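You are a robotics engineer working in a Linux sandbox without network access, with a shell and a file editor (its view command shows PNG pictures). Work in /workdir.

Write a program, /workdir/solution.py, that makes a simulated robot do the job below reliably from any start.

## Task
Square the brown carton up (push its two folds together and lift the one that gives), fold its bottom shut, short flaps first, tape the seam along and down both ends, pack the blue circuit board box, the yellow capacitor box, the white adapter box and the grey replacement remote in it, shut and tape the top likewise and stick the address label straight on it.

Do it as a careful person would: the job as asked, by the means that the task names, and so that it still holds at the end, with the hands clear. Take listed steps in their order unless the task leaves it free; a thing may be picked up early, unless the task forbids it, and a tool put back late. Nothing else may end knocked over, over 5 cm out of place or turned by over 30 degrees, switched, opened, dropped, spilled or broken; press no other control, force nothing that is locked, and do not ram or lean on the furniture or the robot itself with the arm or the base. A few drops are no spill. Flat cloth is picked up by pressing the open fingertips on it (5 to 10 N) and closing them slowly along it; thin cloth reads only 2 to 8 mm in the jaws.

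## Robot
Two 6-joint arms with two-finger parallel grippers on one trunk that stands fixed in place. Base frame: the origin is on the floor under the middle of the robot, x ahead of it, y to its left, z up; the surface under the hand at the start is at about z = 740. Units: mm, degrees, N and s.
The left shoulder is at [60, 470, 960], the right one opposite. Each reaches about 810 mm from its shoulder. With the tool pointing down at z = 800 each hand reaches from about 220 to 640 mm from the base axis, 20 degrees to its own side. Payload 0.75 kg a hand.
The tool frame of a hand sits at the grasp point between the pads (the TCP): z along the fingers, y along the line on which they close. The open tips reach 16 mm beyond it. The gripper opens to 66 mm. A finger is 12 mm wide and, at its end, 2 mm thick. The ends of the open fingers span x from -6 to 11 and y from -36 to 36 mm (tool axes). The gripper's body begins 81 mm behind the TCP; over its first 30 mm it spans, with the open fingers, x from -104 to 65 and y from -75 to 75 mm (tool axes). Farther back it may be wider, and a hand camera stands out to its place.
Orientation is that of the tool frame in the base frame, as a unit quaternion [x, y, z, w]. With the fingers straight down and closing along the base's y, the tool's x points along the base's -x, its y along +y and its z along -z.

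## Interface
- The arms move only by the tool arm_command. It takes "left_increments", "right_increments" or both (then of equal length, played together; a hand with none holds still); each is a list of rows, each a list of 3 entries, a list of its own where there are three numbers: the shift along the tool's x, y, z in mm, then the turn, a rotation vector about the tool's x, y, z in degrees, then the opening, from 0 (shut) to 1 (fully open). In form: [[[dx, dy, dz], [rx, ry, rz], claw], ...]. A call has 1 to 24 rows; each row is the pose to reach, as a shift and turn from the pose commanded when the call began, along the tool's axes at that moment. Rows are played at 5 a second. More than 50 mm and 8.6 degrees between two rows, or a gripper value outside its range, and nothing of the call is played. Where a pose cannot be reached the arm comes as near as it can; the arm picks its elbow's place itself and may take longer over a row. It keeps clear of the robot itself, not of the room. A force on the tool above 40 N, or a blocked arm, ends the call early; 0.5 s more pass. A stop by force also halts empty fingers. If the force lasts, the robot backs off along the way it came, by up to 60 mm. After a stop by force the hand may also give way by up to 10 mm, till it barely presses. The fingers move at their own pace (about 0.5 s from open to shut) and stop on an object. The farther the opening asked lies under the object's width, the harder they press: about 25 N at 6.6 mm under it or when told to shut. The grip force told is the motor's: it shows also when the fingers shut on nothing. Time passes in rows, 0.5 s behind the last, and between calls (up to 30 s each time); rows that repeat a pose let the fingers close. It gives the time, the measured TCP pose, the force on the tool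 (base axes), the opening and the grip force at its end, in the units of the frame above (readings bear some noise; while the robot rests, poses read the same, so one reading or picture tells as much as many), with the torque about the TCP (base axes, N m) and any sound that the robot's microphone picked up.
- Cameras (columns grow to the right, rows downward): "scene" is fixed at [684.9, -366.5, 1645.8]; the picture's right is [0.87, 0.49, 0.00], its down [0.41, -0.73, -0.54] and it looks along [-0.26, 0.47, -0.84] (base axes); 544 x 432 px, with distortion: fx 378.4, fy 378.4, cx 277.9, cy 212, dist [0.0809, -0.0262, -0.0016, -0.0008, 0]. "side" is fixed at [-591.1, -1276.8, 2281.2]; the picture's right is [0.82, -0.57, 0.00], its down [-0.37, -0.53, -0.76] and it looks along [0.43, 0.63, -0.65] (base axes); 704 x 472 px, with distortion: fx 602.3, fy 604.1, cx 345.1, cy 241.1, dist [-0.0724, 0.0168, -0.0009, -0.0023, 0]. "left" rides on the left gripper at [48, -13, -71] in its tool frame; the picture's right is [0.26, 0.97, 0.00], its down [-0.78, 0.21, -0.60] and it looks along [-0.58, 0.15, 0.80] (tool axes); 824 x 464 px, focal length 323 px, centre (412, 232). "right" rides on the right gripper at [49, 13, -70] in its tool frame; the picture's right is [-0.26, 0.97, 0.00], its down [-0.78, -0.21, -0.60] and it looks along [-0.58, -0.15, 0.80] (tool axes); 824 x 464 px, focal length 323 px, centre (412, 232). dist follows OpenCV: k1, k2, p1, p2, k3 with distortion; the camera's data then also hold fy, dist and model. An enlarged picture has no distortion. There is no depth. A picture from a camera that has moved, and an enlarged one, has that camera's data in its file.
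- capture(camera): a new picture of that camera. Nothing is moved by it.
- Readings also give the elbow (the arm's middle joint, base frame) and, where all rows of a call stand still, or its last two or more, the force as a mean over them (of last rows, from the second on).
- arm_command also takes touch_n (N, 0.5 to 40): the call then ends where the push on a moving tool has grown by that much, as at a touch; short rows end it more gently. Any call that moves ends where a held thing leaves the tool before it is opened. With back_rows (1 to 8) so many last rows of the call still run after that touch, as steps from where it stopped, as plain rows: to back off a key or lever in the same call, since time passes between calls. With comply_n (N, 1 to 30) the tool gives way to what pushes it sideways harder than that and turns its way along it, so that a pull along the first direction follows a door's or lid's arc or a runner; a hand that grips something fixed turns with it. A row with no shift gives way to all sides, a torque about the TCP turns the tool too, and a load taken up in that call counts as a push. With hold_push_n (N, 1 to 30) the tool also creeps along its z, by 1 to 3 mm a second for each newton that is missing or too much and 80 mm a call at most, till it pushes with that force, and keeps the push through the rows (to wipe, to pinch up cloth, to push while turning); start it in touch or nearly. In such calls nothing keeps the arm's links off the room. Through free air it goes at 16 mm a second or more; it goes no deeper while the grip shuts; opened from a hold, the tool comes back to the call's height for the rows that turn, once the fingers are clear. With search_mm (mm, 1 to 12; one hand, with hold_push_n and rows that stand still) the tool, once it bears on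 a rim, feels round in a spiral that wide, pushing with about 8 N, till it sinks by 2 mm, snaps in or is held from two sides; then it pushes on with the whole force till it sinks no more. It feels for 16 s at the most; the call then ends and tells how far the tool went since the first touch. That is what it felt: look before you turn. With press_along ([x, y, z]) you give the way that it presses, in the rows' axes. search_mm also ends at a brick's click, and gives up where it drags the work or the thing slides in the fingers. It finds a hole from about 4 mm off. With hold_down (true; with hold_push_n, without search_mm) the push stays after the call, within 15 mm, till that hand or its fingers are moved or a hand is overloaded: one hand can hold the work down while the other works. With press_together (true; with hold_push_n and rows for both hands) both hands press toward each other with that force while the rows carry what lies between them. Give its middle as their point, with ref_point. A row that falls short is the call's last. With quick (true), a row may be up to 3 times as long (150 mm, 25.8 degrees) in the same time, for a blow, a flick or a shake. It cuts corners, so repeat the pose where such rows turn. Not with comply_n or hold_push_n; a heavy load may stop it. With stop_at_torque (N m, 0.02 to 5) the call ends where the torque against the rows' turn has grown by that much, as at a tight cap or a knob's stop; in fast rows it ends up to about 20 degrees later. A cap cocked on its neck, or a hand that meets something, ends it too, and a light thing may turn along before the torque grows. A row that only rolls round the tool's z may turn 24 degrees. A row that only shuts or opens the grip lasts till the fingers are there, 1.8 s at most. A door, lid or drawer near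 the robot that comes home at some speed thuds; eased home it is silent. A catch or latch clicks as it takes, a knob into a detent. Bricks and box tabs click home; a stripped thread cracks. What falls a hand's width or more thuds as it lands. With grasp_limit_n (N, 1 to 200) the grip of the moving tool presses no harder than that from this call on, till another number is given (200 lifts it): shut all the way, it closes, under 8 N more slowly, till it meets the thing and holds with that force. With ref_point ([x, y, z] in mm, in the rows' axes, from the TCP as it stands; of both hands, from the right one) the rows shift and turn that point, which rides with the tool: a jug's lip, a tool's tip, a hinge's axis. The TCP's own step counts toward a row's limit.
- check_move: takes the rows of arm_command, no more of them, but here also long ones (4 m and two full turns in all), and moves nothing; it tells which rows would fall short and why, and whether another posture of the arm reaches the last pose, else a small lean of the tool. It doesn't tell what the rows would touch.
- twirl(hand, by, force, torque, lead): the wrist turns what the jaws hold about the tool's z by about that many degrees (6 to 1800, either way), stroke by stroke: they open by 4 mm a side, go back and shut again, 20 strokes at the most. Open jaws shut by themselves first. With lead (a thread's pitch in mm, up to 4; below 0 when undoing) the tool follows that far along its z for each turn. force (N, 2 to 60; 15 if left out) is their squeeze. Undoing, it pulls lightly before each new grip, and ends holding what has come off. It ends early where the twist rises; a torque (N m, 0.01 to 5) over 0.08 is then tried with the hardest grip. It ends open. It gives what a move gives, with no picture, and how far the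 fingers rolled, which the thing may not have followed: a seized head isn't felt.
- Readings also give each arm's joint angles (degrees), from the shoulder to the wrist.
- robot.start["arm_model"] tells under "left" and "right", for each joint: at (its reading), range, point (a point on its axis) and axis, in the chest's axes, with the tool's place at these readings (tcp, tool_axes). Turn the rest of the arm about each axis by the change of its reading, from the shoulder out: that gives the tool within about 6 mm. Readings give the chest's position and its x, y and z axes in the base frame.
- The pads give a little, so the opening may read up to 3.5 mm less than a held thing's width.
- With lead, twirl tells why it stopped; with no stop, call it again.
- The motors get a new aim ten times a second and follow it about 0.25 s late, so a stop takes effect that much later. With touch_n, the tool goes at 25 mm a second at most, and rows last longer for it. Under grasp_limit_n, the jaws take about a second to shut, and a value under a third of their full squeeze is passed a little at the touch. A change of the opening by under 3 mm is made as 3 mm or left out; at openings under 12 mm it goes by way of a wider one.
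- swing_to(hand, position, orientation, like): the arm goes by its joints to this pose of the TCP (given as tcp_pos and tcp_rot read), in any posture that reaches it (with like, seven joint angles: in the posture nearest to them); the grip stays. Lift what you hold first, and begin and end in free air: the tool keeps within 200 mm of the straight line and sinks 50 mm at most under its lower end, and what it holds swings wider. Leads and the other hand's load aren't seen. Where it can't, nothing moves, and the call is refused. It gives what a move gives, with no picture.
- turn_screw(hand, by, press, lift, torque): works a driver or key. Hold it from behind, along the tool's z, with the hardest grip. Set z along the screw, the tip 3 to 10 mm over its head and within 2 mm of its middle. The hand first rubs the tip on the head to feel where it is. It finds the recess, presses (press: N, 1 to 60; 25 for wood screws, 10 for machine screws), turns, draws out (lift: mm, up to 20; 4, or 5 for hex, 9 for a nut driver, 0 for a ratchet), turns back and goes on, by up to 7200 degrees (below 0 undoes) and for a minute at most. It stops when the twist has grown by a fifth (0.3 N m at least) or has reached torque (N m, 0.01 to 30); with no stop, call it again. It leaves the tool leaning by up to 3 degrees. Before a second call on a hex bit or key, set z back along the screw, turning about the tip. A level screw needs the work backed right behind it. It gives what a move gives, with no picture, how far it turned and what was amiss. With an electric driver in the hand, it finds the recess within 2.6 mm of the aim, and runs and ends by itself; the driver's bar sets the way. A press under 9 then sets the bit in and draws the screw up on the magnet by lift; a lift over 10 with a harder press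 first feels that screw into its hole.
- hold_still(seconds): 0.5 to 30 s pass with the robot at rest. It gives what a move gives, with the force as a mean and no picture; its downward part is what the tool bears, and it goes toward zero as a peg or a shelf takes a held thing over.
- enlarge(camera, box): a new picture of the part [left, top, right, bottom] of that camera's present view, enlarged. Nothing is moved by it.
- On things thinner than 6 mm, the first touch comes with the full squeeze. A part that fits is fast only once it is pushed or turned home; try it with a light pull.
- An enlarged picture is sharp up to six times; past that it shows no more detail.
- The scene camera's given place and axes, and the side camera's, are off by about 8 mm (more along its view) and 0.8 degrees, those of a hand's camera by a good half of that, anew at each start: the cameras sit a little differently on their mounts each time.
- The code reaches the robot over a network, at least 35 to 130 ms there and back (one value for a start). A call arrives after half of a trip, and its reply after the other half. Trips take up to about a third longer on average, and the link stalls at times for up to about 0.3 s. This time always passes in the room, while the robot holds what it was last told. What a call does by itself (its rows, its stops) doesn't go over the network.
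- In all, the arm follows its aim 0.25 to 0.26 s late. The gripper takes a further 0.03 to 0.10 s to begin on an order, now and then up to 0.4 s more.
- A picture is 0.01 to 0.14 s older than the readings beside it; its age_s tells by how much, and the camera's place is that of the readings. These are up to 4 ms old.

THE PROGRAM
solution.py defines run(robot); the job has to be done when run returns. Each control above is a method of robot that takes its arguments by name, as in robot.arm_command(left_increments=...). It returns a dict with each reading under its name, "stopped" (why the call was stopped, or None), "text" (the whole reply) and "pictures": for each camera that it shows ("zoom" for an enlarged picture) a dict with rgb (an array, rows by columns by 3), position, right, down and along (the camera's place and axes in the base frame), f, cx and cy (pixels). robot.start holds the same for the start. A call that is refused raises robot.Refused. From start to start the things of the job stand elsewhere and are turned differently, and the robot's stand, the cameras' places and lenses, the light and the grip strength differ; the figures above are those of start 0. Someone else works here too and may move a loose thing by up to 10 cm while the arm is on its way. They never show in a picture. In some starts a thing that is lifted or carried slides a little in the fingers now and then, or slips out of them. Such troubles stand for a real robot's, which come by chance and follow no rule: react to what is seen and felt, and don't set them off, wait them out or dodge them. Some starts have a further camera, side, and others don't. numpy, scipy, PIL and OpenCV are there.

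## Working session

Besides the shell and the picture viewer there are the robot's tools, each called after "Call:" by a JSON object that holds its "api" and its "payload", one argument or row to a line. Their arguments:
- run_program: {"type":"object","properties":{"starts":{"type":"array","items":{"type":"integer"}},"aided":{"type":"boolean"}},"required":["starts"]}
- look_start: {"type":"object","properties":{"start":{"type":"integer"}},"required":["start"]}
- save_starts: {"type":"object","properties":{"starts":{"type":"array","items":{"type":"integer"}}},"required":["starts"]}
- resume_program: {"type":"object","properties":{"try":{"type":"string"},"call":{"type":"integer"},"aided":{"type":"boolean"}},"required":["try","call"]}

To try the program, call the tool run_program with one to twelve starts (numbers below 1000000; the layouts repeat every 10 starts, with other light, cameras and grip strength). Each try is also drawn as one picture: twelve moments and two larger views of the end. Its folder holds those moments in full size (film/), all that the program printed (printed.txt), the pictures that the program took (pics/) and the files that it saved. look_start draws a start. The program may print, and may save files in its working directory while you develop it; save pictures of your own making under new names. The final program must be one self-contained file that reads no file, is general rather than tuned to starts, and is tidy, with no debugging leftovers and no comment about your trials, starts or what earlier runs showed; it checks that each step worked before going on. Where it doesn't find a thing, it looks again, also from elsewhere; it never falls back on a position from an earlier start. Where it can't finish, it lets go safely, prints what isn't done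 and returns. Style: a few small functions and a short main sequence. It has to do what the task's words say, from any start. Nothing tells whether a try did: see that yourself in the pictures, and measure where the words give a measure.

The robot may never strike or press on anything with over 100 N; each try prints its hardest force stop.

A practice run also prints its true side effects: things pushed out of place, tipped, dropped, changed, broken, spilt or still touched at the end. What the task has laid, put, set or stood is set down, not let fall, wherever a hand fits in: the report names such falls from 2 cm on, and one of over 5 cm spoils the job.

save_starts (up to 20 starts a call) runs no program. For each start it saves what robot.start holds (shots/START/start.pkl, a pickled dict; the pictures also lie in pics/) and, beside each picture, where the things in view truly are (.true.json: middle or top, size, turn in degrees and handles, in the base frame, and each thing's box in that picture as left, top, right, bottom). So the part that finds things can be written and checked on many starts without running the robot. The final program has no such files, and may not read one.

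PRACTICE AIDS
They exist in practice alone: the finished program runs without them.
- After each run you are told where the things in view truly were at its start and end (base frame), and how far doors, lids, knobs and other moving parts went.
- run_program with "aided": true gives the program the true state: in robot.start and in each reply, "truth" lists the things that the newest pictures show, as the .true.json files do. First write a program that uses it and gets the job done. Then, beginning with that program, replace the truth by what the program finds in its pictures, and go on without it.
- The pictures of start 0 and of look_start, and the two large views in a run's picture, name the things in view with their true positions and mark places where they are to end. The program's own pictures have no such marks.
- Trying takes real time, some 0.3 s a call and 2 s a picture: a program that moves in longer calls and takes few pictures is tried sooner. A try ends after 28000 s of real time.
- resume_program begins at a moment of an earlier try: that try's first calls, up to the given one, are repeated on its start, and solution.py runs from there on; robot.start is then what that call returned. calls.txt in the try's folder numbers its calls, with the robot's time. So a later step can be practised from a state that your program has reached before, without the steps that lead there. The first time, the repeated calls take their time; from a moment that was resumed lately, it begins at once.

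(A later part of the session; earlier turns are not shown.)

```bash
cd /workdir/dev && cat src/2_see.py src/3_find.py src/4_gun.py
```

```text
# ---------------------------------------------------------------- pictures

class View:
    """A picture with the place and axes of its camera."""

    def __init__(self, picture):
        self.picture, self.rgb, self.f = picture, picture['rgb'], picture['f']
        self.place = vec(picture['position'])
        self.axes = turn(rotvec(np.column_stack([picture[k] for k in ('right', 'down', 'along')])))

    def moved_to(self, p, R):
        view = View(self.picture)
        view.place, view.axes = p + R @ self.place, R @ self.axes
        return view

    def seen_from(self, p, R):
        return self.moved_to(-p @ R, R.T)

    def depth(self, points):
        return (points - self.place) @ self.axes[:, 2]

    def project(self, points):
        d = (points - self.place) @ self.axes
        return d[..., :2] / np.maximum(d[..., 2:], 1) * self.f + (self.picture['cx'], self.picture['cy'])

    def sample(self, image, points):
        return cv2.remap(image, self.project(points).astype(np.float32), None, cv2.INTER_LINEAR)

    def colours(self):
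        """The log colours, taken from the grey of the table."""
        colours = cv2.GaussianBlur(log_colours(self.rgb), None, 0.8) - self.picture['cast']
        grey = (np.abs(colours[..., 1:]).max(2) < 0.12) & (colours[..., 0] > -0.8)
        return colours - (np.median(colours[grey], 0) if grey.sum() > 1000 else 0)


def log_colours(rgb):
    """Brightness, red over green and green over blue."""
    return np.float32(np.log(rgb + 8.0) @ vec((1 / 3, 1, 0), (1 / 3, -1, 1), (1 / 3, 0, -1)))


def colour_cast(views):
    """How a camera shows the light grey that most of the bench has."""
    pixels = np.vstack([log_colours(view.rgb[::4, ::4]).reshape(-1, 3) for view in views])
    return np.median(pixels[pixels[:, 0] >= np.median(pixels[:, 0])], 0)


def grid(corner, across, down, width, height):
    rows, columns = np.indices((height, width))
    return corner + columns[..., None] * across + rows[..., None] * down


# ---------------------------------------------------------------- calibration

POSTURES = [(5, 15, 75, 5, 90, -50), (5, 10, 130, 105, 65, -125), (10, 20, 115, 100, 95, -20), (5, 25, 90, 80, 90, 25),
            (65, 35, 70, -40, 100, 40), (65, 40, 65, -60, 80, 85), (65, 15, 120, -80, 60, 120),
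            (60, 10, 125, -105, 40, 60), (60, 30, 60, -55, 85, -85), (55, 30, 65, -45, 55, -115)]
ARM_SPREAD = [1, 0.3, 0.3, 3, 3, 3] + [5, 4, 2] + [0.2] * 2 + [4] * 3 + [0.3] * 3
SPREAD = vec(ARM_SPREAD * 2 + [7] * 3 + [0.6] * 3)


def features(view):
    """Keypoints, descriptors and rays of the view, laid flat on the back of the bench and on its top."""
    grey, found = cv2.cvtColor(view.rgb, cv2.COLOR_RGB2GRAY), []
    for corner, down, height in ((vec(810, 600, 1060), unit(vec(-0.42, 0, -1)), 400), (vec(750, 600, 760), -X, 520)):
        keys, descriptors = cv2.SIFT_create(1000, enable_precise_upscale=True).detectAndCompute(
            view.sample(grey, grid(corner, -Y, down, 1300, height)), None)
        spots = vec([key.pt for key in keys]).reshape(-1, 2)
        rays = corner + spots @ vec(-Y, down) - view.place
        found.append((spots, descriptors, rays / norm(rays, axis=1)[:, None]))
    return found


def shared_rays(one, other):
    """Pairs of rays that meet in the same point of some flat thing."""
    for (spots, descriptors, rays), (spots2, descriptors2, rays2) in zip(one, other):
        if min(len(spots), len(spots2)) < 10:
            continue
        pairs = np.array([(a.queryIdx, a.trainIdx) for a, b in cv2.BFMatcher().knnMatch(descriptors, descriptors2, 2)
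                          if a.distance < 0.75 * b.distance])
        while len(pairs) >= 10:
            flat = cv2.findHomography(spots[pairs[:, 0]], spots2[pairs[:, 1]], cv2.RANSAC, 1.5, maxIters=400)[1][:, 0] > 0
            if flat.sum() < 10:
                break
            yield from zip(rays[pairs[flat, 0]], rays2[pairs[flat, 1]])
            pairs = pairs[~flat]


def calibrate(bot):
    """Look at the bench from many postures and find the faults of arms and cameras that make all rays meet."""
    shots = []
    for side in SHOULDER:
        rest(bot)
        for q in POSTURES:
            bot.travel(side, Way(*forward(side, vec(q))[2:], 1), 930)
            bot.go(side, Way())
            shots.append((side, bot.angles(side), View(bot.robot.capture(camera=side)['pictures'][side])))
    rest(bot)
    for spot in [vec(730, y, 870) for y in (-380, -220, 30, 160, 290)] + [vec(600, 480, 790), vec(430, 470, 760), vec(480, -260, 760)]:
        shots += [('scene', None, view) for view in [bot.look('scene', spot, 130)] if view]
    bot.cast = {name: colour_cast([view for camera, _, view in shots if camera == name]) for name in bot.lens}
    found = [features(view) for _, _, view in shots]
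    i, j, ray, ray2 = map(np.array, zip(*[(i, j, *rays) for i, j in itertools.combinations(range(len(shots)), 2)
                                          if shots[i][0] != 'scene' for rays in shared_rays(found[i], found[j])]))

    def gaps(faults):
        bot.arm['left'].fault, bot.arm['right'].fault, bot.scene_fault = np.split(faults, (17, 34))
        places, turns = [], []
        for name, q, view in shots:
            told, true = bot.camera(name, q)
            turns.append(true[1] @ told[1].T)
            places.append(true[0] + turns[-1] @ (view.place - told[0]))
        base = vec(places)[j] - vec(places)[i]
        a, b = np.einsum('nij,nj->ni', vec(turns)[i], ray), np.einsum('nij,nj->ni', vec(turns)[j], ray2)
        return 320 * (np.cross(base, a) * b).sum(1) / np.hypot(norm(np.cross(base, a), axis=1), norm(np.cross(base, b), axis=1))

    def misfit(faults, pixels):
        e = gaps(faults) / pixels
        return np.r_[e / (1 + e * e) ** 0.4 / 2, faults / SPREAD]

    faults = 0 * SPREAD
    for pixels in (10, 3, 1, 0.4):
        faults = least_squares(misfit, faults, x_scale=SPREAD, max_nfev=8, args=(pixels,)).x
    gap = np.abs(gaps(faults))
    for arm in bot.arm.values():
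        arm.p, arm.R = true_pose(arm.side, arm.q, arm.fault)
    note('calibration', len(gap), float(np.median(gap)), int((gap[j >= 20] < 1).sum()), int((gap[(i < 10) & (j >= 10) & (j < 20)] < 1).sum()))
    if np.median(gap) > 0.5:
        raise Trouble('the pictures do not agree')


def watching(place, target):
    """The way at which a hand's camera has the target in sight above the fingers."""
    off = target - place - Z * 70
    return Way(place, leaning(unit(off * (1, 1, 0)), azimuth((-off[2], norm(off[:2]))) - 20), 1)


# The hands rest out of the way and out of the scene camera's sight lines, their own cameras toward the work.
RESTING = {'left': watching(vec(380, 330, 1060), vec(430, 20, 790)), 'right': watching(vec(300, -600, 1060), vec(430, 20, 790))}


def rest(bot, *sides):
    for side in sides or SHOULDER:
        if norm(bot.arm[side].p - RESTING[side].p) > 20:
            bot.travel(side, RESTING[side])


# ---------------------------------------------------------------- finding things

def best(score, guess, spread, rounds=20):
    """The values about the guess that score highest, by an evolution strategy that is started twice."""
    random, middle = np.random.default_rng(0), vec(guess)
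    for width in (1, 0.3):
        shape = np.diag(vec(spread) * width) ** 2
        for _ in range(rounds):
            trials = random.multivariate_normal(0 * middle, shape, 48)
            elite = trials[np.argsort([-score(middle + trial) for trial in trials])[:10]]
            middle, shape = middle + elite.mean(0), 0.55 * shape + 0.045 * elite.T @ elite
    return middle


# A thing's top is drawn as rectangles (x, y, length, width, colour), the first of them its outline.
# One with enough fine print is told by that, so that the hand's shadow on it does not matter.
Thing = namedtuple('Thing', 'name side top marks fine', defaults=[True])
PAPER, TEXT, INK, RED = (0.45, 0, 0), (-0.05, 0, 0), (-0.9, 0, 0), (-0.1, 0.7, 0.05)
BLUE_BOX = Thing('blue box', 'left', TABLE + 26, [
    (0, 0, 125, 55, (-0.45, -0.42, -0.52)), (0, 0, 86, 33, PAPER), (0, 7.5, 75, 7, TEXT), (0, -6.5, 67, 11, TEXT)])
YELLOW_BOX = Thing('yellow box', 'left', TABLE + 30, [
    (0, 0, 85, 50, (-0.1, 0.2, 0.8)), (0, 0, 58, 30, PAPER), (0, 7, 51, 6, TEXT), (0, -6, 51, 6, TEXT)])
WHITE_BOX = Thing('white box', 'left', TABLE + 34, [
    (0, 0, 90, 52, (0.38, 0, 0)), (0, 0, 62, 31, PAPER), (0, 8, 56, 5, TEXT), (0, -6, 56, 9, TEXT)])
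REMOTE = Thing('remote', 'right', TABLE + 19, [
    (0, 0, 150, 42, (0.05, 0, -0.06)), (-23, 0, 23, 23, INK), (-23, 0, 10, 10, PAPER), (58.5, 10, 7, 7, RED),
    (-52.5, -9, 5, 16, RED), (-52.5, 13.5, 5, 7, (-0.4, -0.4, -0.6)), (-52.5, 4.5, 5, 7, (0, 0.2, 0.8)),
    *[(x, y, 7.5, 7.5, INK) for x in (7, 19, 31, 43) for y in (-12, 0, 12)]])
LABEL = Thing('label', 'left', TABLE + 75, [
    (0, 0, 114, 76, (1.1, 0, 0)), (-35, 0, 25, 48, (0.4, 0, 0)), (-6, 7, 4, 48, (0.7, 0, 0)), (46, 9, 5, 44, (0.5, 0, 0))], False)
MARGIN, SHADOW = 7, 8    # the table that is drawn round a top, and the softness of shadows


def drawing(thing, pixel):
    """Places in a thing's top and the colours there."""
    half = vec(thing.marks[0][2:4]) / 2 + MARGIN
    y, x = np.mgrid[-half[1]:half[1]:0.5, -half[0]:half[0]:0.5]
    image = np.zeros((*x.shape, 3))
    for u, v, length, width, colour in thing.marks:
        image[(abs(x - u) < length / 2) & (abs(y - v) < width / 2)] = colour
    image = cv2.GaussianBlur(image, None, 2)
    image[..., 0] -= thing.fine * cv2.GaussianBlur(image[..., 0], None, 2 * SHADOW, borderType=cv2.BORDER_REPLICATE)
    layers = [cv2.resize(layer, None, fx=0.5 / pixel, fy=0.5 / pixel, interpolation=cv2.INTER_AREA)
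              for layer in (np.dstack([x, y, 0 * x]), image)]
    return layers[0], layers[1].astype(np.float32)


def unshaded(view, place):
    """The view's colours without the soft changes of light that shadows make about a place."""
    def blurred(image):
        small = cv2.resize(image, None, fx=0.25, fy=0.25, interpolation=cv2.INTER_AREA)
        return cv2.resize(cv2.GaussianBlur(small, None, SHADOW * view.f / view.depth(place) / 4), image.shape[::-1])
    colours = view.colours()
    lit = np.float32(colours[..., 0] > -1.25)
    colours[..., 0] -= blurred(colours[..., 0] * lit) / (blurred(lit) + 0.001)
    return colours


def find(view, thing, around, radius, ignore=None):
    """The middle and heading of the top that looks most like the thing's, and how alike they are (up to 1)."""
    colours, matches = np.clip(unshaded(view, around) if thing.fine else view.colours(), -1, 1), []
    if ignore is not None and view.depth(ignore).min() > 10:
        cv2.fillConvexPoly(colours, cv2.convexHull(np.int32(view.project(ignore))), (0, 0, 0))
    spots, image = drawing(thing, 2)
    size = int(radius + spots[..., 0].max())
    for angle in range(0, 360, 8):
        along, across = 2 * heading(angle), 2 * heading(angle + 90)
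        plan = grid(around - (along + across) * size / 2, along, across, size, size)
        fits = cv2.matchTemplate(view.sample(colours, plan) + np.float32(np.random.rand(size, size, 3) / 8), image, cv2.TM_CCOEFF_NORMED)
        _, likeness, _, (column, row) = cv2.minMaxLoc(fits)
        matches.append((likeness, *(plan[row, column] - turn(Z * angle) @ spots[0, 0]), angle))
    spots, image = drawing(thing, 1)

    def alike(v):
        return cv2.matchTemplate(view.sample(colours, v[:3] + spots @ turn(Z * v[3]).T), image, cv2.TM_CCOEFF_NORMED)[0, 0]

    rough = max(matches)[1:]
    v = best(lambda v: alike(v) - ((v[2] - around[2]) / 60) ** 2, rough, (2, 2, 3, 3), 8)
    return v[:3], v[3], alike(v)


def warmth(colours):
    return np.minimum(colours[..., 1] / 0.2, (colours[..., 1] + colours[..., 2]) / 0.46) * 3 - 1.5


def redness(colours):
    return (colours[..., 1] - colours[..., 2] - 0.2) * 8


def votes(view, hue):
    """From 1 where the picture has a hue to -1 where it has not, and near 0 where the dark robot may hide it."""
    colours = view.colours()
    sure = np.clip(hue(colours), -np.clip(2.5 * colours[..., 0] + 2.5, 0.1, 1), np.clip(2 * colours[..., 0] + 3.6, 0, 1))
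    return cv2.resize(sure, None, fx=0.5, fy=0.5, interpolation=cv2.INTER_AREA)


def cover(views, shape, guesses, spread):
    """The values at which a shape (for each hue, its convex parts) best covers the views, and how well (up to 1)."""
    guesses, spread = vec(guesses), vec(spread)
    maps = [(view, hue, votes(view, hue)) for view in views for hue in shape(guesses[0])]

    def covered(values, measure=np.asarray):
        parts, total = shape(values), 0
        for view, hue, image in maps:
            mask = np.zeros(image.shape, np.uint8)
            for part in parts[hue]:
                cv2.fillConvexPoly(mask, cv2.convexHull(np.int32((view.project(part) - 0.5) * 8)), 1, shift=4)
            total += cv2.countNonZero(mask) * cv2.mean(measure(image), mask)[0]
        return total

    values = max((best(lambda v: covered(v) - 30 * norm((v - guess) / spread) ** 2, guess, spread)
                  for guess in sorted(guesses, key=covered)[-3:]), key=covered)
    return values, covered(values) / (1 + covered(values, np.abs))


def lattice(*spans):
    return vec(list(itertools.product(*spans)))


def disc(x, y, radius, heights):
    return vec([(x + radius * cos(a), y + radius * sin(a), z) for a in range(0, 360, 15) for z in heights])


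# The gun's axes: from the roller's middle, x away from the handle, y toward the roll, z along the roller.
HANDLE, HUB, ROLL = lattice((-294, -160), (22.5, 44), (-16, 13)), disc(-105, 59, 36.7, [27.5]), disc(-105, 59, 53.5, [-32, 28])
GUN_MIDDLE = vec(-141.5, 50.5, 29)


def gun_shape(p, G):
    handle, hub, roll = (p + part @ G.T for part in (HANDLE, HUB, ROLL))
    return {redness: [handle, hub], warmth: [handle, roll]}


LENGTH, WIDTH, HEIGHT, FLAP = 225, 155, 101, 75


def carton_shape(p, C, shear, upper, lower):
    """Walls and flaps about the carton's middle, x along it and z up its tube.

    Flaps go in the order far, near, left, right, by their angle from the wall's plane; at 90 they are shut.
    """
    along, across = X * LENGTH / 2, heading(shear) * WIDTH / 2
    parts = []
    for k, (out, half) in enumerate([(along, across), (-along, across), (across, along), (-across, along)]):
        edge, inward = vec(out + half, out - half), -unit(out - unit(half) * (out @ unit(half)))
        parts.append(np.vstack([edge + Z * HEIGHT / 2, edge - Z * HEIGHT / 2]))
        for up, angle in ((Z, upper[k]), (-Z, lower[k])):
            hinge = edge - vec(unit(half), -unit(half)) * 2 + up * (HEIGHT / 2 + 4 * (k > 1) * sin(angle))
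            parts.append(np.vstack([hinge, hinge + FLAP * (up * cos(angle) + inward * sin(angle))]))
    return {warmth: [p + part @ C.T for part in parts]}


def views_of(bot, middle, radius):
    """Pictures of a ball in space from all cameras that are outside it and see it."""
    views = [bot.look(name, middle, radius) for name in bot.lens if norm(bot.camera(name)[1][0] - middle) > radius]
    return [view for view in views if view]


# ---------------------------------------------------------------- tape gun

# The tool in the gun's axes. The first grip is the one for taping; the others serve where the gun lies awkwardly.
GRIPS = [(vec(-195, 33, -4), turn(Y * -lean) @ frame(-Z, x)) for lean, x in ((46, X), (10, -X), (10, X), (35, -X), (-15, X))]
PARKING = vec(168, -176, 862), turn(Z * 21)    # on the robot's stand
GUN_WEIGHT, ROCKING = 5, 0.007                 # it rocks in the jaws by so many degrees per N mm


def gun_way(grip, p, G, push=None):
    return Way(p + G @ grip[0], G @ grip[1], None, push)


def see_gun(bot, middle, radius, angles=range(0, 360, 20)):
    """The pose of the gun where it lies, on the bench or on the stand; None if it is not seen about there."""
    def pose(v):
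        return v[:3] - turn(Z * v[3]) @ GUN_MIDDLE, turn(Z * v[3])
    views = [view for name in ('scene', 'right') for view in [bot.look(name, middle, 190 + radius)] if view]
    steps = range(-radius, radius + 1, 30)
    guesses = [(x, y, GUN_MIDDLE[2] + (PARKING[0][2] if x < 190 else TABLE + 29), angle)
               for x, y in middle[:2] + lattice(steps, steps) for angle in angles]
    v, quality = cover(views, lambda v: gun_shape(*pose(v)), guesses, (20, 20, 4, 10))
    seen('gun', v, quality, views, gun_shape(*pose(v)))
    return pose(v) if quality > 0.6 else None


def feel_gun(bot):
    """See how the gun sits in the jaws, for it creeps under its own weight."""
    def pose(v):
        G = R @ taken.T @ turn(v[3:])
        return p - G @ v[:3], G
    (p, R), (hold, held), taken = bot.pose('right'), bot.grip, bot.taken[1]
    views = [bot.look('right', p, 300)]
    v, quality = cover(views, lambda v: gun_shape(*pose(v)), [(*hold, *rotvec(taken @ held.T))], (6, 1, 4, 2, 7, 4))
    seen('held', v, quality, views, gun_shape(*pose(v)))
    if quality < 0.6 or bot.width('right') < 17:
        raise Trouble('the tape gun has left the hand')
    bot.grip = v[:3], turn([-v[3], -v[4], 0]) @ taken
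    bot.arm['right'].lever = -v[:3] @ bot.grip[1]


def seek_gun(bot):
    for spot in [vec(460, -150, 800), vec(400, -280, 800), vec(400, 50, 800), vec(100, -200, 890)]:
        found = see_gun(bot, spot, 150)
        if not found:
            bot.travel('right', watching(vec(spot[0] / 3 + 130, spot[1] - 150, 1060), spot))
            found = see_gun(bot, spot, 150)
        if found:
            return found
    raise Trouble('the tape gun is nowhere to be seen')


def leeway(grip, start, goal):
    """How far the arm's joints stay from their limits while it carries the gun from one place to another."""
    ends = gun_way(grip, *start), gun_way(grip, *goal)
    route = ends[0], lifted(ends[0], 160), lifted(ends[1], 110), ends[1]
    q = [inverse('right', *between(a, b, k)) for a, b in zip(route, route[1:]) for k in np.linspace(0, 1, 12)]
    q = np.unwrap(q, period=360, axis=0)
    return min((q - LOWEST).min(), (HIGHEST - q).min())


def take_gun(bot, goal, grips):
    """Look again from just above the gun, then take it by the handle, with a grip that gets it to the goal, and lift it."""
    for _ in tries('the tape gun cannot be taken', 5):
        p, G = bot.gun or seek_gun(bot)
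        grip = max(grips, key=lambda grip: min(15, leeway(grip, (p, G), goal)))
        bot.travel('right', lifted(gun_way(grip, p, G), 140)._replace(claw=1), 1000)
        bot.gun = see_gun(bot, p + G @ GUN_MIDDLE, 60, [azimuth(G[:, 0])])
        if not bot.gun or norm(bot.gun[0] - p) > 30:
            continue
        way = gun_way(grip, *bot.gun)
        bot.go('right', lifted(way, 45)._replace(claw=0.8))
        bot.settle('right')
        bot.go('right', way, step=12)
        if 17 < bot.grasp('right') < 27:
            break
        bot.go('right', Way(claw=0.8), Way(), lifted(way, 60))
    bot.taken, bot.grip, bot.arm['right'].weight = grip, (grip[0], turn(Y * -8) @ grip[1]), GUN_WEIGHT
    bot.gun_home = bot.gun_home or (vec(*bot.gun[0][:2], TABLE + 29), bot.gun[1])
    bot.shift('right', Z * 30, step=8)
    probe('lift', 'gun')
    bot.shift('right', Z * 130, step=20)


def lay_gun(bot, p, G):
    """Set the gun down; its drooping nose lands first and turns it back in the jaws."""
    arm = bot.arm['right']
    bot.go('right', gun_way(bot.taken, p + Z * 110, G), step=25)
    feel_gun(bot)
    grip = bot.grip[0], bot.taken[1]
    bot.go('right', gun_way(grip, p + Z * 70, G), step=15)
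    bot.settle('right')
    arm.weight, arm.lever = 0, 0 * Z
    bot.go('right', gun_way(grip, p - Z * 2, G, -Z * 2), step=6)
    probe('laid', 'gun')
    bot.grasp('right', 0.8)
    bot.grip = None
    bot.shift('right', Z * 140, step=20)
    bot.gun = see_gun(bot, p + G @ GUN_MIDDLE, 30, [azimuth(G[:, 0])])
    rest(bot)
    if not bot.gun:
        raise Trouble('the tape gun does not lie where it was put')


def swing_gun(grip, p, G):
    """Ways that take the gun from over where it lies to where it hangs ready, its weight always on one side."""
    start, ready, angle = gun_way(grip, p + Z * 140, G).p, vec(330, -330, 1080), azimuth(G[:, 0])
    return [Way(start + (ready - start) * k + Z * 50 * sin(180 * k),
                turn(Z * (angle - (115 + angle) * k)) @ turn(Y * 46 * min(1, 2 * k)) @ grip[1]) for k in np.linspace(0, 1, 11)]


def clear_gun_away(bot):
    """The gun lies where the carton is to be worked on, so it waits on the robot's stand."""
    if not bot.gun or norm(bot.gun[0] - PARKING[0]) > 40:
        take_gun(bot, PARKING, GRIPS)
        lay_gun(bot, *PARKING)


def fetch_gun(bot):
    take_gun(bot, PARKING, GRIPS[:1])
    bot.go('right', *swing_gun(bot.taken, *bot.gun))
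    feel_gun(bot)


def park_gun(bot):
    """Swing the gun back from where it hangs ready, or from wherever on that way it is, and lay it on the stand."""
    ways = swing_gun(bot.taken, *PARKING)
    nearest = np.argmin([norm(rotvec(way.R.T @ bot.arm['right'].R)) for way in ways])
    bot.go('right', *ways[nearest::-1])
    lay_gun(bot, *PARKING)


def return_gun(bot):
    put_box(bot, LABEL_PLACE, SHUT)
    take_gun(bot, bot.gun_home, GRIPS)
    lay_gun(bot, *bot.gun_home)
```

```bash
cd /workdir/dev && cat src/5_carton.py
```

```text
# ---------------------------------------------------------------- squaring the carton

OPEN, SHUT, SPLAYED = (0,) * 4, (90,) * 4, (-30, -30, -45, -45)
FLAT_PLACE, SQUARE_PLACE = vec(440, 125), vec(440, 35)
WORK_PLACE, PACK_PLACE, LABEL_PLACE = vec(402, -62, -25), vec(388, 26, -20), vec(450, 125, 0)    # x, y and heading
ON_LEGS, UPRIGHT = TABLE + 177, TABLE + 102                                                      # heights of the rim


def see_lying(bot, shear, doubt, height_doubt=1):
    """The middle of the wall that the carton lies on, the direction of its left fold, its opening and its seen height."""
    def shape(v):
        C = turn(Z * (v[3] - 180)) @ turn(X * 90)
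        return carton_shape(v[:3] + C @ heading(v[4]) * 75 + Z * 2.5, C, v[4], OPEN, OPEN)
    for _ in tries('the carton is not seen lying on the table', 2):
        views = views_of(bot, vec(440, 80, 790), 280)
        guesses = lattice(range(320, 561, 40), range(-40, 321, 40), [TABLE], (70, 90, 110), [shear])
        v, quality = cover(views, shape, guesses, (20, 20, height_doubt, 8, doubt))
        seen('lying', v, quality, views, shape(v))
        if quality > 0.6:
            return vec(v[0], v[1], TABLE), heading(v[3]), v[4], v[2]
        rest(bot)


def level_bench(bot):
    """The flat carton, with nothing of its colour beside it, tells the height of the bench."""
    bot.level(see_lying(bot, 2, 0.5, 4)[3] - TABLE)


def lay_out_flat(bot):
    """Slide the flat carton under the left fingertips to where both its folds are free."""
    for _ in tries('the flat carton does not slide', 4):
        c, u = see_lying(bot, 2, 0.5)[:2]
        if norm(c[:2] - FLAT_PLACE) < 22:
            return c, u
        first, last = (tips(vec(*point, TABLE + 12), leaning(-u, 10), 1, -Z * 9) for point in (c[:2], FLAT_PLACE))
        bot.travel('left', lifted(first, 20))
        bot.settle('left')
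        bot.go('left', first, step=6)
        bot.go('left', last, step=15)
        bot.go('left', lifted(last, 5), lifted(last, 60))
        rest(bot)


def edges(point, toward, lean, push=None):
    """Open fingertips whose heels are level with a point and whose leading edges are over it."""
    R = leaning(toward, lean)
    return tips(point + Z * 12 * sin(lean) + R[:, 0] * 6, R, 0.8, push)


def fold_stop(c, u, shear, force=0, down=0):
    """The left fingertips on the table with their edges in the left fold, leaning as far as the wall needs."""
    return edges(c + u * 107 + Z * 4 * (down == 0), -u, max(17, shear - 43), -u * force - Z * down)


def open_carton(bot):
    """Push the two folds together and lift the right one, which gives."""
    def lifter(shear, force, down=0):
        below = np.interp(shear, (20, 60), (0, 9))
        fold = c - u * (107 + 150 * cos(shear)) + Z * (150 * sin(shear) - 5 - below)
        return edges(fold, u, lean, u * force - Z * down)

    def raising(*angles):
        forces = np.interp(angles, (7, 10, 20, 45), (14 + k, 19 + k, 14 + k, 8))
        bot.both(*[(fold_stop(c, u, a, force, 4 + k), lifter(a, force)) for a, force in zip(angles, forces)], step=6)

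    for k in tries('the flat carton does not open', 6):
        if see_lying(bot, 15, 20)[2] > 15:
            return
        (c, u), lean = lay_out_flat(bot), (32, 6)[k % 2]
        right, c = lifter(2, 0, 3), c + u * 11
        left, right = fold_stop(c, u, 2, 0, 6), right._replace(p=right.p - u * 12)
        bot.travel('left', lifted(left, 20))
        bot.travel('right', lifted(right, 20))
        bot.settle('left', 'right')
        bot.both((left, right), (left, lifter(2, 1, 3)), (fold_stop(c, u, 2, 13 + k, 5 + k), lifter(2, 13 + k, 2)), step=4)
        probe('push')
        raising(7, 8, 10, 10, 20, 30, 42)
        probe('lift')
        gives = norm(np.subtract(*[p + R @ (-6, 0, TIP) for p, R in map(bot.pose, SHOULDER)])) < 358
        if gives:
            raising(*range(48, 85, 6))
            probe('up')
        bot.go('right', *[lifted(lifter(a, 0), 0) for a in (range(80, 29, -10) if gives else (20, 4))], step=15)
        left, right = bot.arm['left'].p, bot.arm['right'].p
        bot.both((Way(left + u * 10 + Z * 15), Way(right - u * 30 + Z * 10)), (Way(left + u * 20 + Z * 150), Way(right - u * 70 + Z * 120)))
        rest(bot)


def fork(c, u, shear, force=0, down=0, bite=20, back=0):
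    """The open right jaws astride the raised fold, one fingertip on the wall below it; at a bite of 36 the other is on top."""
    z, up, wall = u * cos(55) - Z * sin(55), u * sin(55) + Z * cos(55), Z * sin(shear) - u * cos(shear)
    fold, slope = c - u * 112 + Z * 2 + wall * 150, max(shear, 55)
    lower = fold + (u * cos(slope) - Z * sin(slope)) * bite / sin(max(shear, 90))
    push = (u * sin(shear) + Z * cos(shear)) * force - wall * down
    return tips(lower + up * JAWS / 2 - z * back, frame(z, np.cross(up, z)), 1, push)


def square_carton(bot):
    """The walls spring back, so they are held well past square until they stay square."""
    for _ in tries('the carton does not stay square', 5):
        c, u, shear, _ = see_lying(bot, 60, 25)
        if shear > 86:
            return c, u, shear
        left, right = fold_stop(c + u * 14, u, shear), fork(c - u * 15, u, shear)
        bot.travel('right', fork(c - u * 15, u, shear, back=70))
        bot.travel('left', lifted(left, 25))
        bot.settle('left', 'right')
        bot.both((left, right), (fold_stop(c, u, shear), fork(c, u, shear)), step=8)
        c, u = vec(*SQUARE_PLACE, TABLE), Y
        bot.both((fold_stop(c, u, shear + 5, 3), fork(c, u, shear + 5, 3)), step=12, swing=3)
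        bot.both(*[(fold_stop(c, u, a, force), fork(c, u, a, force, force * 0.8))
                   for a in np.linspace(shear + 5, 88, 14) for force in [min(10, (a - shear) / 3)]])
        probe('88')
        if bot.pose('right')[0][2] > bot.arm['right'].p[2] + 9:
            raise Trouble('the carton lifts instead of opening')
        bot.go('right', fork(c, u, 88, 10, 18, 36), step=5)
        probe('90')
        bot.shift('left', u * 20 + Z * 8, u * 120 + Z * 150)
        bot.go('right', *[fork(c, u, a, 9, np.interp(a, (100, 135), (18, 10)), 36) for a in range(93, 136, 3)])
        probe('135')
        bot.wait(75)
        bot.go('right', *[fork(c, u, a, bite=36) for a in range(130, 79, -5)], fork(c, u, 80, back=60))
        rest(bot)


class Box:
    """The standing carton: x runs to its far end, y to its left side, and heights count from the rim."""

    def __init__(self, place, rim, flaps=None, quality=None):
        self.place, self.rim, self.flaps, self.quality = place, rim, flaps, quality
        self.axes = turn(Z * place[2])
        self.x, self.y = self.axes.T[:2]

    def at(self, x, y, z):
        return vec(*self.place[:2], self.rim) + self.axes @ (x, y, z)

    def covers(self, p):
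        return (abs((p - self.at(0, 0, 0)) @ self.axes)[:2] < (140, 110)).all()

    def poke(self, x, y, z, toward, lean, claw=0, push=None):
        return tips(self.at(x, y, z), leaning(heading(self.place[2] + toward), lean), claw, push)

    def flap(self, k, angle, radius, off, aside=0):
        """A point off the outer face of a flap, and the direction from there into the flap."""
        out = (X, -X, Y, -Y)[k]
        along, face = Z * cos(angle) - out * sin(angle), out * cos(angle) + Z * sin(angle)
        point = (out * 110 if k < 2 else out * 75 + Z * 4) + along * radius + face * off + np.cross(Z, out) * aside
        return point, -self.axes @ face


def fit_box(bot, *flaps):
    """The standing carton about where it was left, given one or more guesses at the angles of its upper flaps."""
    def shape(v):
        return carton_shape(vec(v[0], v[1], bot.rim - HEIGHT / 2), turn(Z * v[2]), v[3], v[4:], OPEN if bot.rim == ON_LEGS else SHUT)
    views = views_of(bot, vec(*bot.place[:2], bot.rim - 30), 240)
    v, quality = cover(views, shape, [(*bot.place, 90, *angles) for angles in flaps], (30, 30, 10, 3, 15, 15, 15, 15))
    seen('box', v, quality, views, shape(v))
    return Box(v[:3], bot.rim, v[4:], quality)


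def see_box(bot, *flaps):
    for _ in tries('the carton is not seen standing', 2):
        rest(bot)
        box = fit_box(bot, *flaps)
        if box.quality > 0.6:
            bot.place = box.place
            return box


def tip_up(bot):
    """Pinch the upper bottom flap and tip the carton onto its top flaps; it sags, so the hand turns on past upright."""
    def holding(share, angle, height, back=0):
        place = start + (WORK_PLACE + (*heading(WORK_PLACE[2] + 90)[:2] * 76, 0) - start) * share
        C = turn(Z * place[2]) @ turn(X * (90 - angle))
        return Way(vec(*place[:2], TABLE + height) + C @ ((-55, 0, 48) - pinch[:, 2] * back), C @ pinch)

    pinch = frame(X * sin(35) - Z * cos(35), -X)
    for _ in tries('the carton cannot be pinched'):
        c, u, shear = square_carton(bot)
        start = vec(*(c - u * 152 * cos(shear) + np.cross(Z, u) * 50)[:2], azimuth(-u))
        bot.travel('left', holding(0, 0, 173, 80)._replace(claw=1))
        bot.settle('left')
        bot.go('left', holding(0, 0, 153, 60), holding(0, 0, 153), Way(claw=0), Way(), Way(), Way(), step=15)
        probe('pinch')
        if bot.width('left') > 0.8:
            break
        bot.go('left', Way(claw=1), Way(), holding(0, 0, 173, 80))
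    bot.go('left', *[holding(angle / 120, angle, min(153 + angle * 2, 243)) for angle in range(10, 121, 10)], step=20, swing=4)
    probe('hang')
    bot.go('left', holding(1, 120, 186), holding(1, 90, 184), step=10, swing=3)
    probe('level')
    bot.go('left', holding(1, 90, 176), Way(claw=0.8), Way(), Way(), step=4)
    bot.go('left', holding(1, 90, 200, 80))
    rest(bot)


def stand_up(bot):
    for _ in tries('the carton does not stand', 4):
        box = fit_box(bot, OPEN)
        if box.quality > 0.8 and max(abs(box.flaps)) < 45:
            return
        tip_up(bot)


# ---------------------------------------------------------------- flaps

def splay(bot, box, flaps, hands, to):
    """Bend two facing flaps outward, out of the hands' way; hands are each one's lean, its heading and its roll."""
    def at(angle, force=0, height=0):
        ways = []
        for k, (lean, toward, roll) in zip(flaps, hands):
            point, inward = box.flap(k, -angle, 52, np.interp(angle, (0, 60), (-16, -5)))
            R = box.axes @ frame(leaning(heading(toward), lean)[:, 2], heading(roll))
            ways.append(tips(box.at(*point) + Z * height, R, 0, -inward * force))
        return ways
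    start = min(-8, -max(box.flaps[list(flaps)]))
    for side, way in zip(SHOULDER, at(start, 0, 36)):
        bot.travel(side, way, box.rim + 125)
    bot.settle('left', 'right')
    bot.both(*[at(angle, np.interp(angle, (0, 50), (0, 6))) for angle in np.linspace(start, to, 11)], step=12)
    probe('splay')
    bot.both(at(to * 0.7, 0, 5), at(to * 0.45, 0, 15), at(to * 0.45, 0, 90))


def open_top(bot):
    for _ in tries('the top flaps do not stay open', 6):
        box = put_box(bot, PACK_PLACE, OPEN, (0, 0, -40, -40), SPLAYED)
        if max(box.flaps[2:]) > -25:
            splay(bot, box, (2, 3), ((38, -35, -110), (15, 90, 120)), 100)
        elif max(box.flaps[:2]) > -12:
            splay(bot, box, (1, 0), ((15, -55, 180), (33, 65, -135)), 70)
        else:
            return


def fold_ends(bot, box):
    """Press both short flaps in past square, as far as there is room, and keep them there until they take a set."""
    def at(angle, off=6, height=0, force=0):
        (near, inward), (far, inward2) = (box.flap(k, angle, 49, off, aside) for k, aside in ((1, 27), (0, 36)))
        toward, lean = np.interp(angle, (115, 140), (-55, -85)), np.interp(angle - height, (20, 85), (38, 20))
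        return box.poke(*near + Z * height, toward, 23, push=inward * force), box.poke(*far + Z * height, 100, lean, push=inward2 * force)
    start, to = min(*box.flaps[:2], 0) - 5, 145 if bot.rim == ON_LEGS else 120
    for side, way in zip(SHOULDER, at(start, 32, 40)):
        bot.travel(side, way, box.rim + 105)
    bot.settle('left', 'right')
    bot.both(at(start, 32), *[at(angle, force=np.interp(angle - start, (20, 70), (0, 7))) for angle in np.linspace(start, to, 16)], step=12)
    probe('ends')
    if all(bot.pose(side)[0][2] < way.p[2] for side, way in zip(SHOULDER, at(102))):
        bot.wait(90)
    bot.both(at(100, 11), at(70, 16), at(45, 21), at(45, 21, 55))


def fold_sides(bot, box, wedged):
    """Press the long flaps shut until they take a set; the hands come in past their edges.

    The light carton gives way unless it is pushed from both sides: so the flaps go down together, or one goes against
    a hand on the other wall. Where the short flaps stand too high, the right jaws wedge them down under the left flap.
    """
    def wedge(z, claw, push=None):
        return box.poke(0, -0.3 * z, z, 90, 25, claw, push)

    def at(k, angle, off=6, radius=48, force=0, down=0):
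        point, inward = box.flap(k, angle, radius, off)
        lean = 58 if wedged and k == 2 else 48
        return box.poke(*point, -65 if k == 2 else 125, lean, push=inward * force - Z * down)

    def sweep(k, angles, down=3):
        return [at(k, angle, force=np.interp(angle - starts[k], (10, 70), (0, 9)), down=np.interp(angle, (20, 60), (0, down)))
                for angle in angles]

    def against(ways, down=0):
        return [Way(push=-way.push * (1, 1, 0) - Z * down) for way in ways]

    def shut(k):
        bot.go(hands[k], beside[k], behind[k])
        probe('behind')
        bot.go(hands[k], *sweep(k, np.linspace(starts[k], 90, 14)), step=10)

    hands, starts = {2: 'left', 3: 'right'}, box.flaps - 8
    beside, behind = ({k: at(k, starts[k], 28, radius) for k in hands} for radius in (92, 48))
    bot.travel('left', beside[2], box.rim + 105)
    bot.travel('right', wedge(60, 0.6) if wedged else beside[3], box.rim + 105)
    bot.settle('left', 'right')
    if wedged:
        bot.both((behind[2], wedge(12, 0.6)), (Way(), Way(claw=1)), (Way(), Way()), step=10)
        bot.go('right', wedge(-22, 1, -Z * 6), step=4)
        probe('wedge')
        ways = sweep(2, np.linspace(starts[2], 68, 14), 5)
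        bot.move({'left': ways, 'right': against(ways, 6)}, step=10)
        probe('l68')
        bot.go('right', wedge(-22, 0.3), Way(), wedge(90, 0.3), step=15)
        bot.go('left', *sweep(2, np.linspace(68, 90, 5), 5), step=10)
        bot.go('right', Way(bot.arm['right'].p - box.y * 140 + Z * 30, claw=0))
        shut(3)
    elif bot.rim == ON_LEGS and abs(starts[2] - starts[3]) > 30:
        first, second = sorted(hands, key=lambda k: starts[k])
        brace = [at(second, 0, off, radius) for off, radius in ((37, 46), (25, -9), (6, -14))]
        bot.go(hands[second], *brace, step=10)
        bot.go(hands[first], behind[first], step=10)
        ways = sweep(first, np.linspace(starts[first], 90, 14))
        bot.move({hands[first]: ways, hands[second]: against(ways)}, step=10)
        probe('one')
        bot.go(hands[second], *brace[1::-1], step=10)
        shut(second)
    else:
        turns = np.linspace(0, 90 - min(starts[2:]), 14)
        bot.both(behind.values(), *zip(*[sweep(k, np.minimum(starts[k] + turns, 90)) for k in hands]), step=10)
    probe('both')
    if all(bot.pose(side)[0][2] < at(k, 70).p[2] for k, side in hands.items()):
        bot.wait(30)
    bot.both((at(2, 60, 16), at(3, 60, 16)), [lifted(at(k, 30, 40), 70) for k in hands])


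def fold_flaps(bot):
    """Fold the short flaps and then the long ones until all are seen to stay down; returns the carton."""
    end, _, side, _ = OPEN if bot.rim == ON_LEGS else SPLAYED
    states = lattice((end, 80), (side, 50), (side, 50))[:, [0, 0, 1, 2]]
    for k in tries('the flaps do not stay folded', 6):
        box = put_box(bot, WORK_PLACE, SHUT, *states)
        ends, sides = np.split(box.flaps > 28, 2)
        if min(box.flaps[2:]) > 40:
            return box
        if sides.any() or (k > 0 and ends.all()):
            fold_sides(bot, box, not sides.any() and (k > 1 or bot.rim == UPRIGHT))
        else:
            fold_ends(bot, box)


# ---------------------------------------------------------------- carrying

def clamp(box, z, roll, pitch, gap=0, force=0):
    """Both hands' open fingertips on the long walls, rolled about the line between them."""
    return [tips(box.at(0, side * (78 + gap), z), box.axes @ turn(Y * (roll + 20 * (side < 0))) @ frame(-side * Y, Z)
                 @ turn(-Y * pitch * np.sign(cos(roll))), 1, -side * box.y * force) for side in (1, -1)]


def close_in(bot, box, z, roll):
    for side, way in zip(SHOULDER, clamp(box, z + 40, roll, 15, 70)):
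        bot.travel(side, way)
    bot.both(clamp(box, z, roll, 15, 50), clamp(box, z, roll, 15, 12))
    bot.settle('left', 'right')
    bot.both(clamp(box, z, roll, 15, 0, 12), step=4)


def draw_back(bot, box):
    bot.both(clamp(box, -42, -180, 15, 15), step=5)
    bot.both(clamp(box, -22, -180, 15, 80))


def turn_over(bot):
    if bot.rim == UPRIGHT:
        return
    box = put_box(bot, WORK_PLACE, SHUT)
    close_in(bot, box, -61, 0)
    bot.both(clamp(box, 4, 0, 15, 0, 12), step=10)
    bot.both(*[clamp(Box(box.place + (PACK_PLACE - box.place) * k, box.rim), 4, -180 * k, 15 * abs(1 - 2 * k), 0, 12)
               for k in np.linspace(0, 1, 13)])
    probe('over')
    box, bot.place, bot.rim = Box(PACK_PLACE, UPRIGHT), PACK_PLACE, UPRIGHT
    bot.both(clamp(box, -20, -180, 15, 0, 12), step=15)
    bot.both(clamp(box, -42, -180, 15, 0, 12), step=4)
    draw_back(bot, box)


def as_reached(box):
    """The carton turned to the nearest heading at which the left hand reaches round it."""
    turned = [Box(vec(*box.place[:2], angle), box.rim) for angle in range(-30, 11)]
    wrists = [backed(clamp(other, 0, -180, 15, 70)[0], HAND).p for other in turned]
    return min(zip(turned, wrists), key=lambda pair: abs(pair[0].place[2] - box.place[2])
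               + max(0, norm(pair[1] - SHOULDER['left']) - 580))[0]


def put_box(bot, place, *flaps):
    """The carton as it is seen to stand, after carrying it to its place if it was off."""
    for _ in tries('the carton cannot be carried to its place', 5):
        box = see_box(bot, *flaps)
        if norm(box.place[:2] - place[:2]) < 18 and abs(box.place[2] - place[2]) < 6:
            return box
        start, z = as_reached(box), -32 if bot.rim == ON_LEGS else -42
        goal = Box(place + (start.place - box.place) / 2, bot.rim)
        close_in(bot, start, -42, -180)
        bot.place = place
        bot.both(*[clamp(*at, -180, 15, 0, 12) for at in ((start, z), (goal, z), (goal, -42))], step=8, swing=3)
        draw_back(bot, goal)
```

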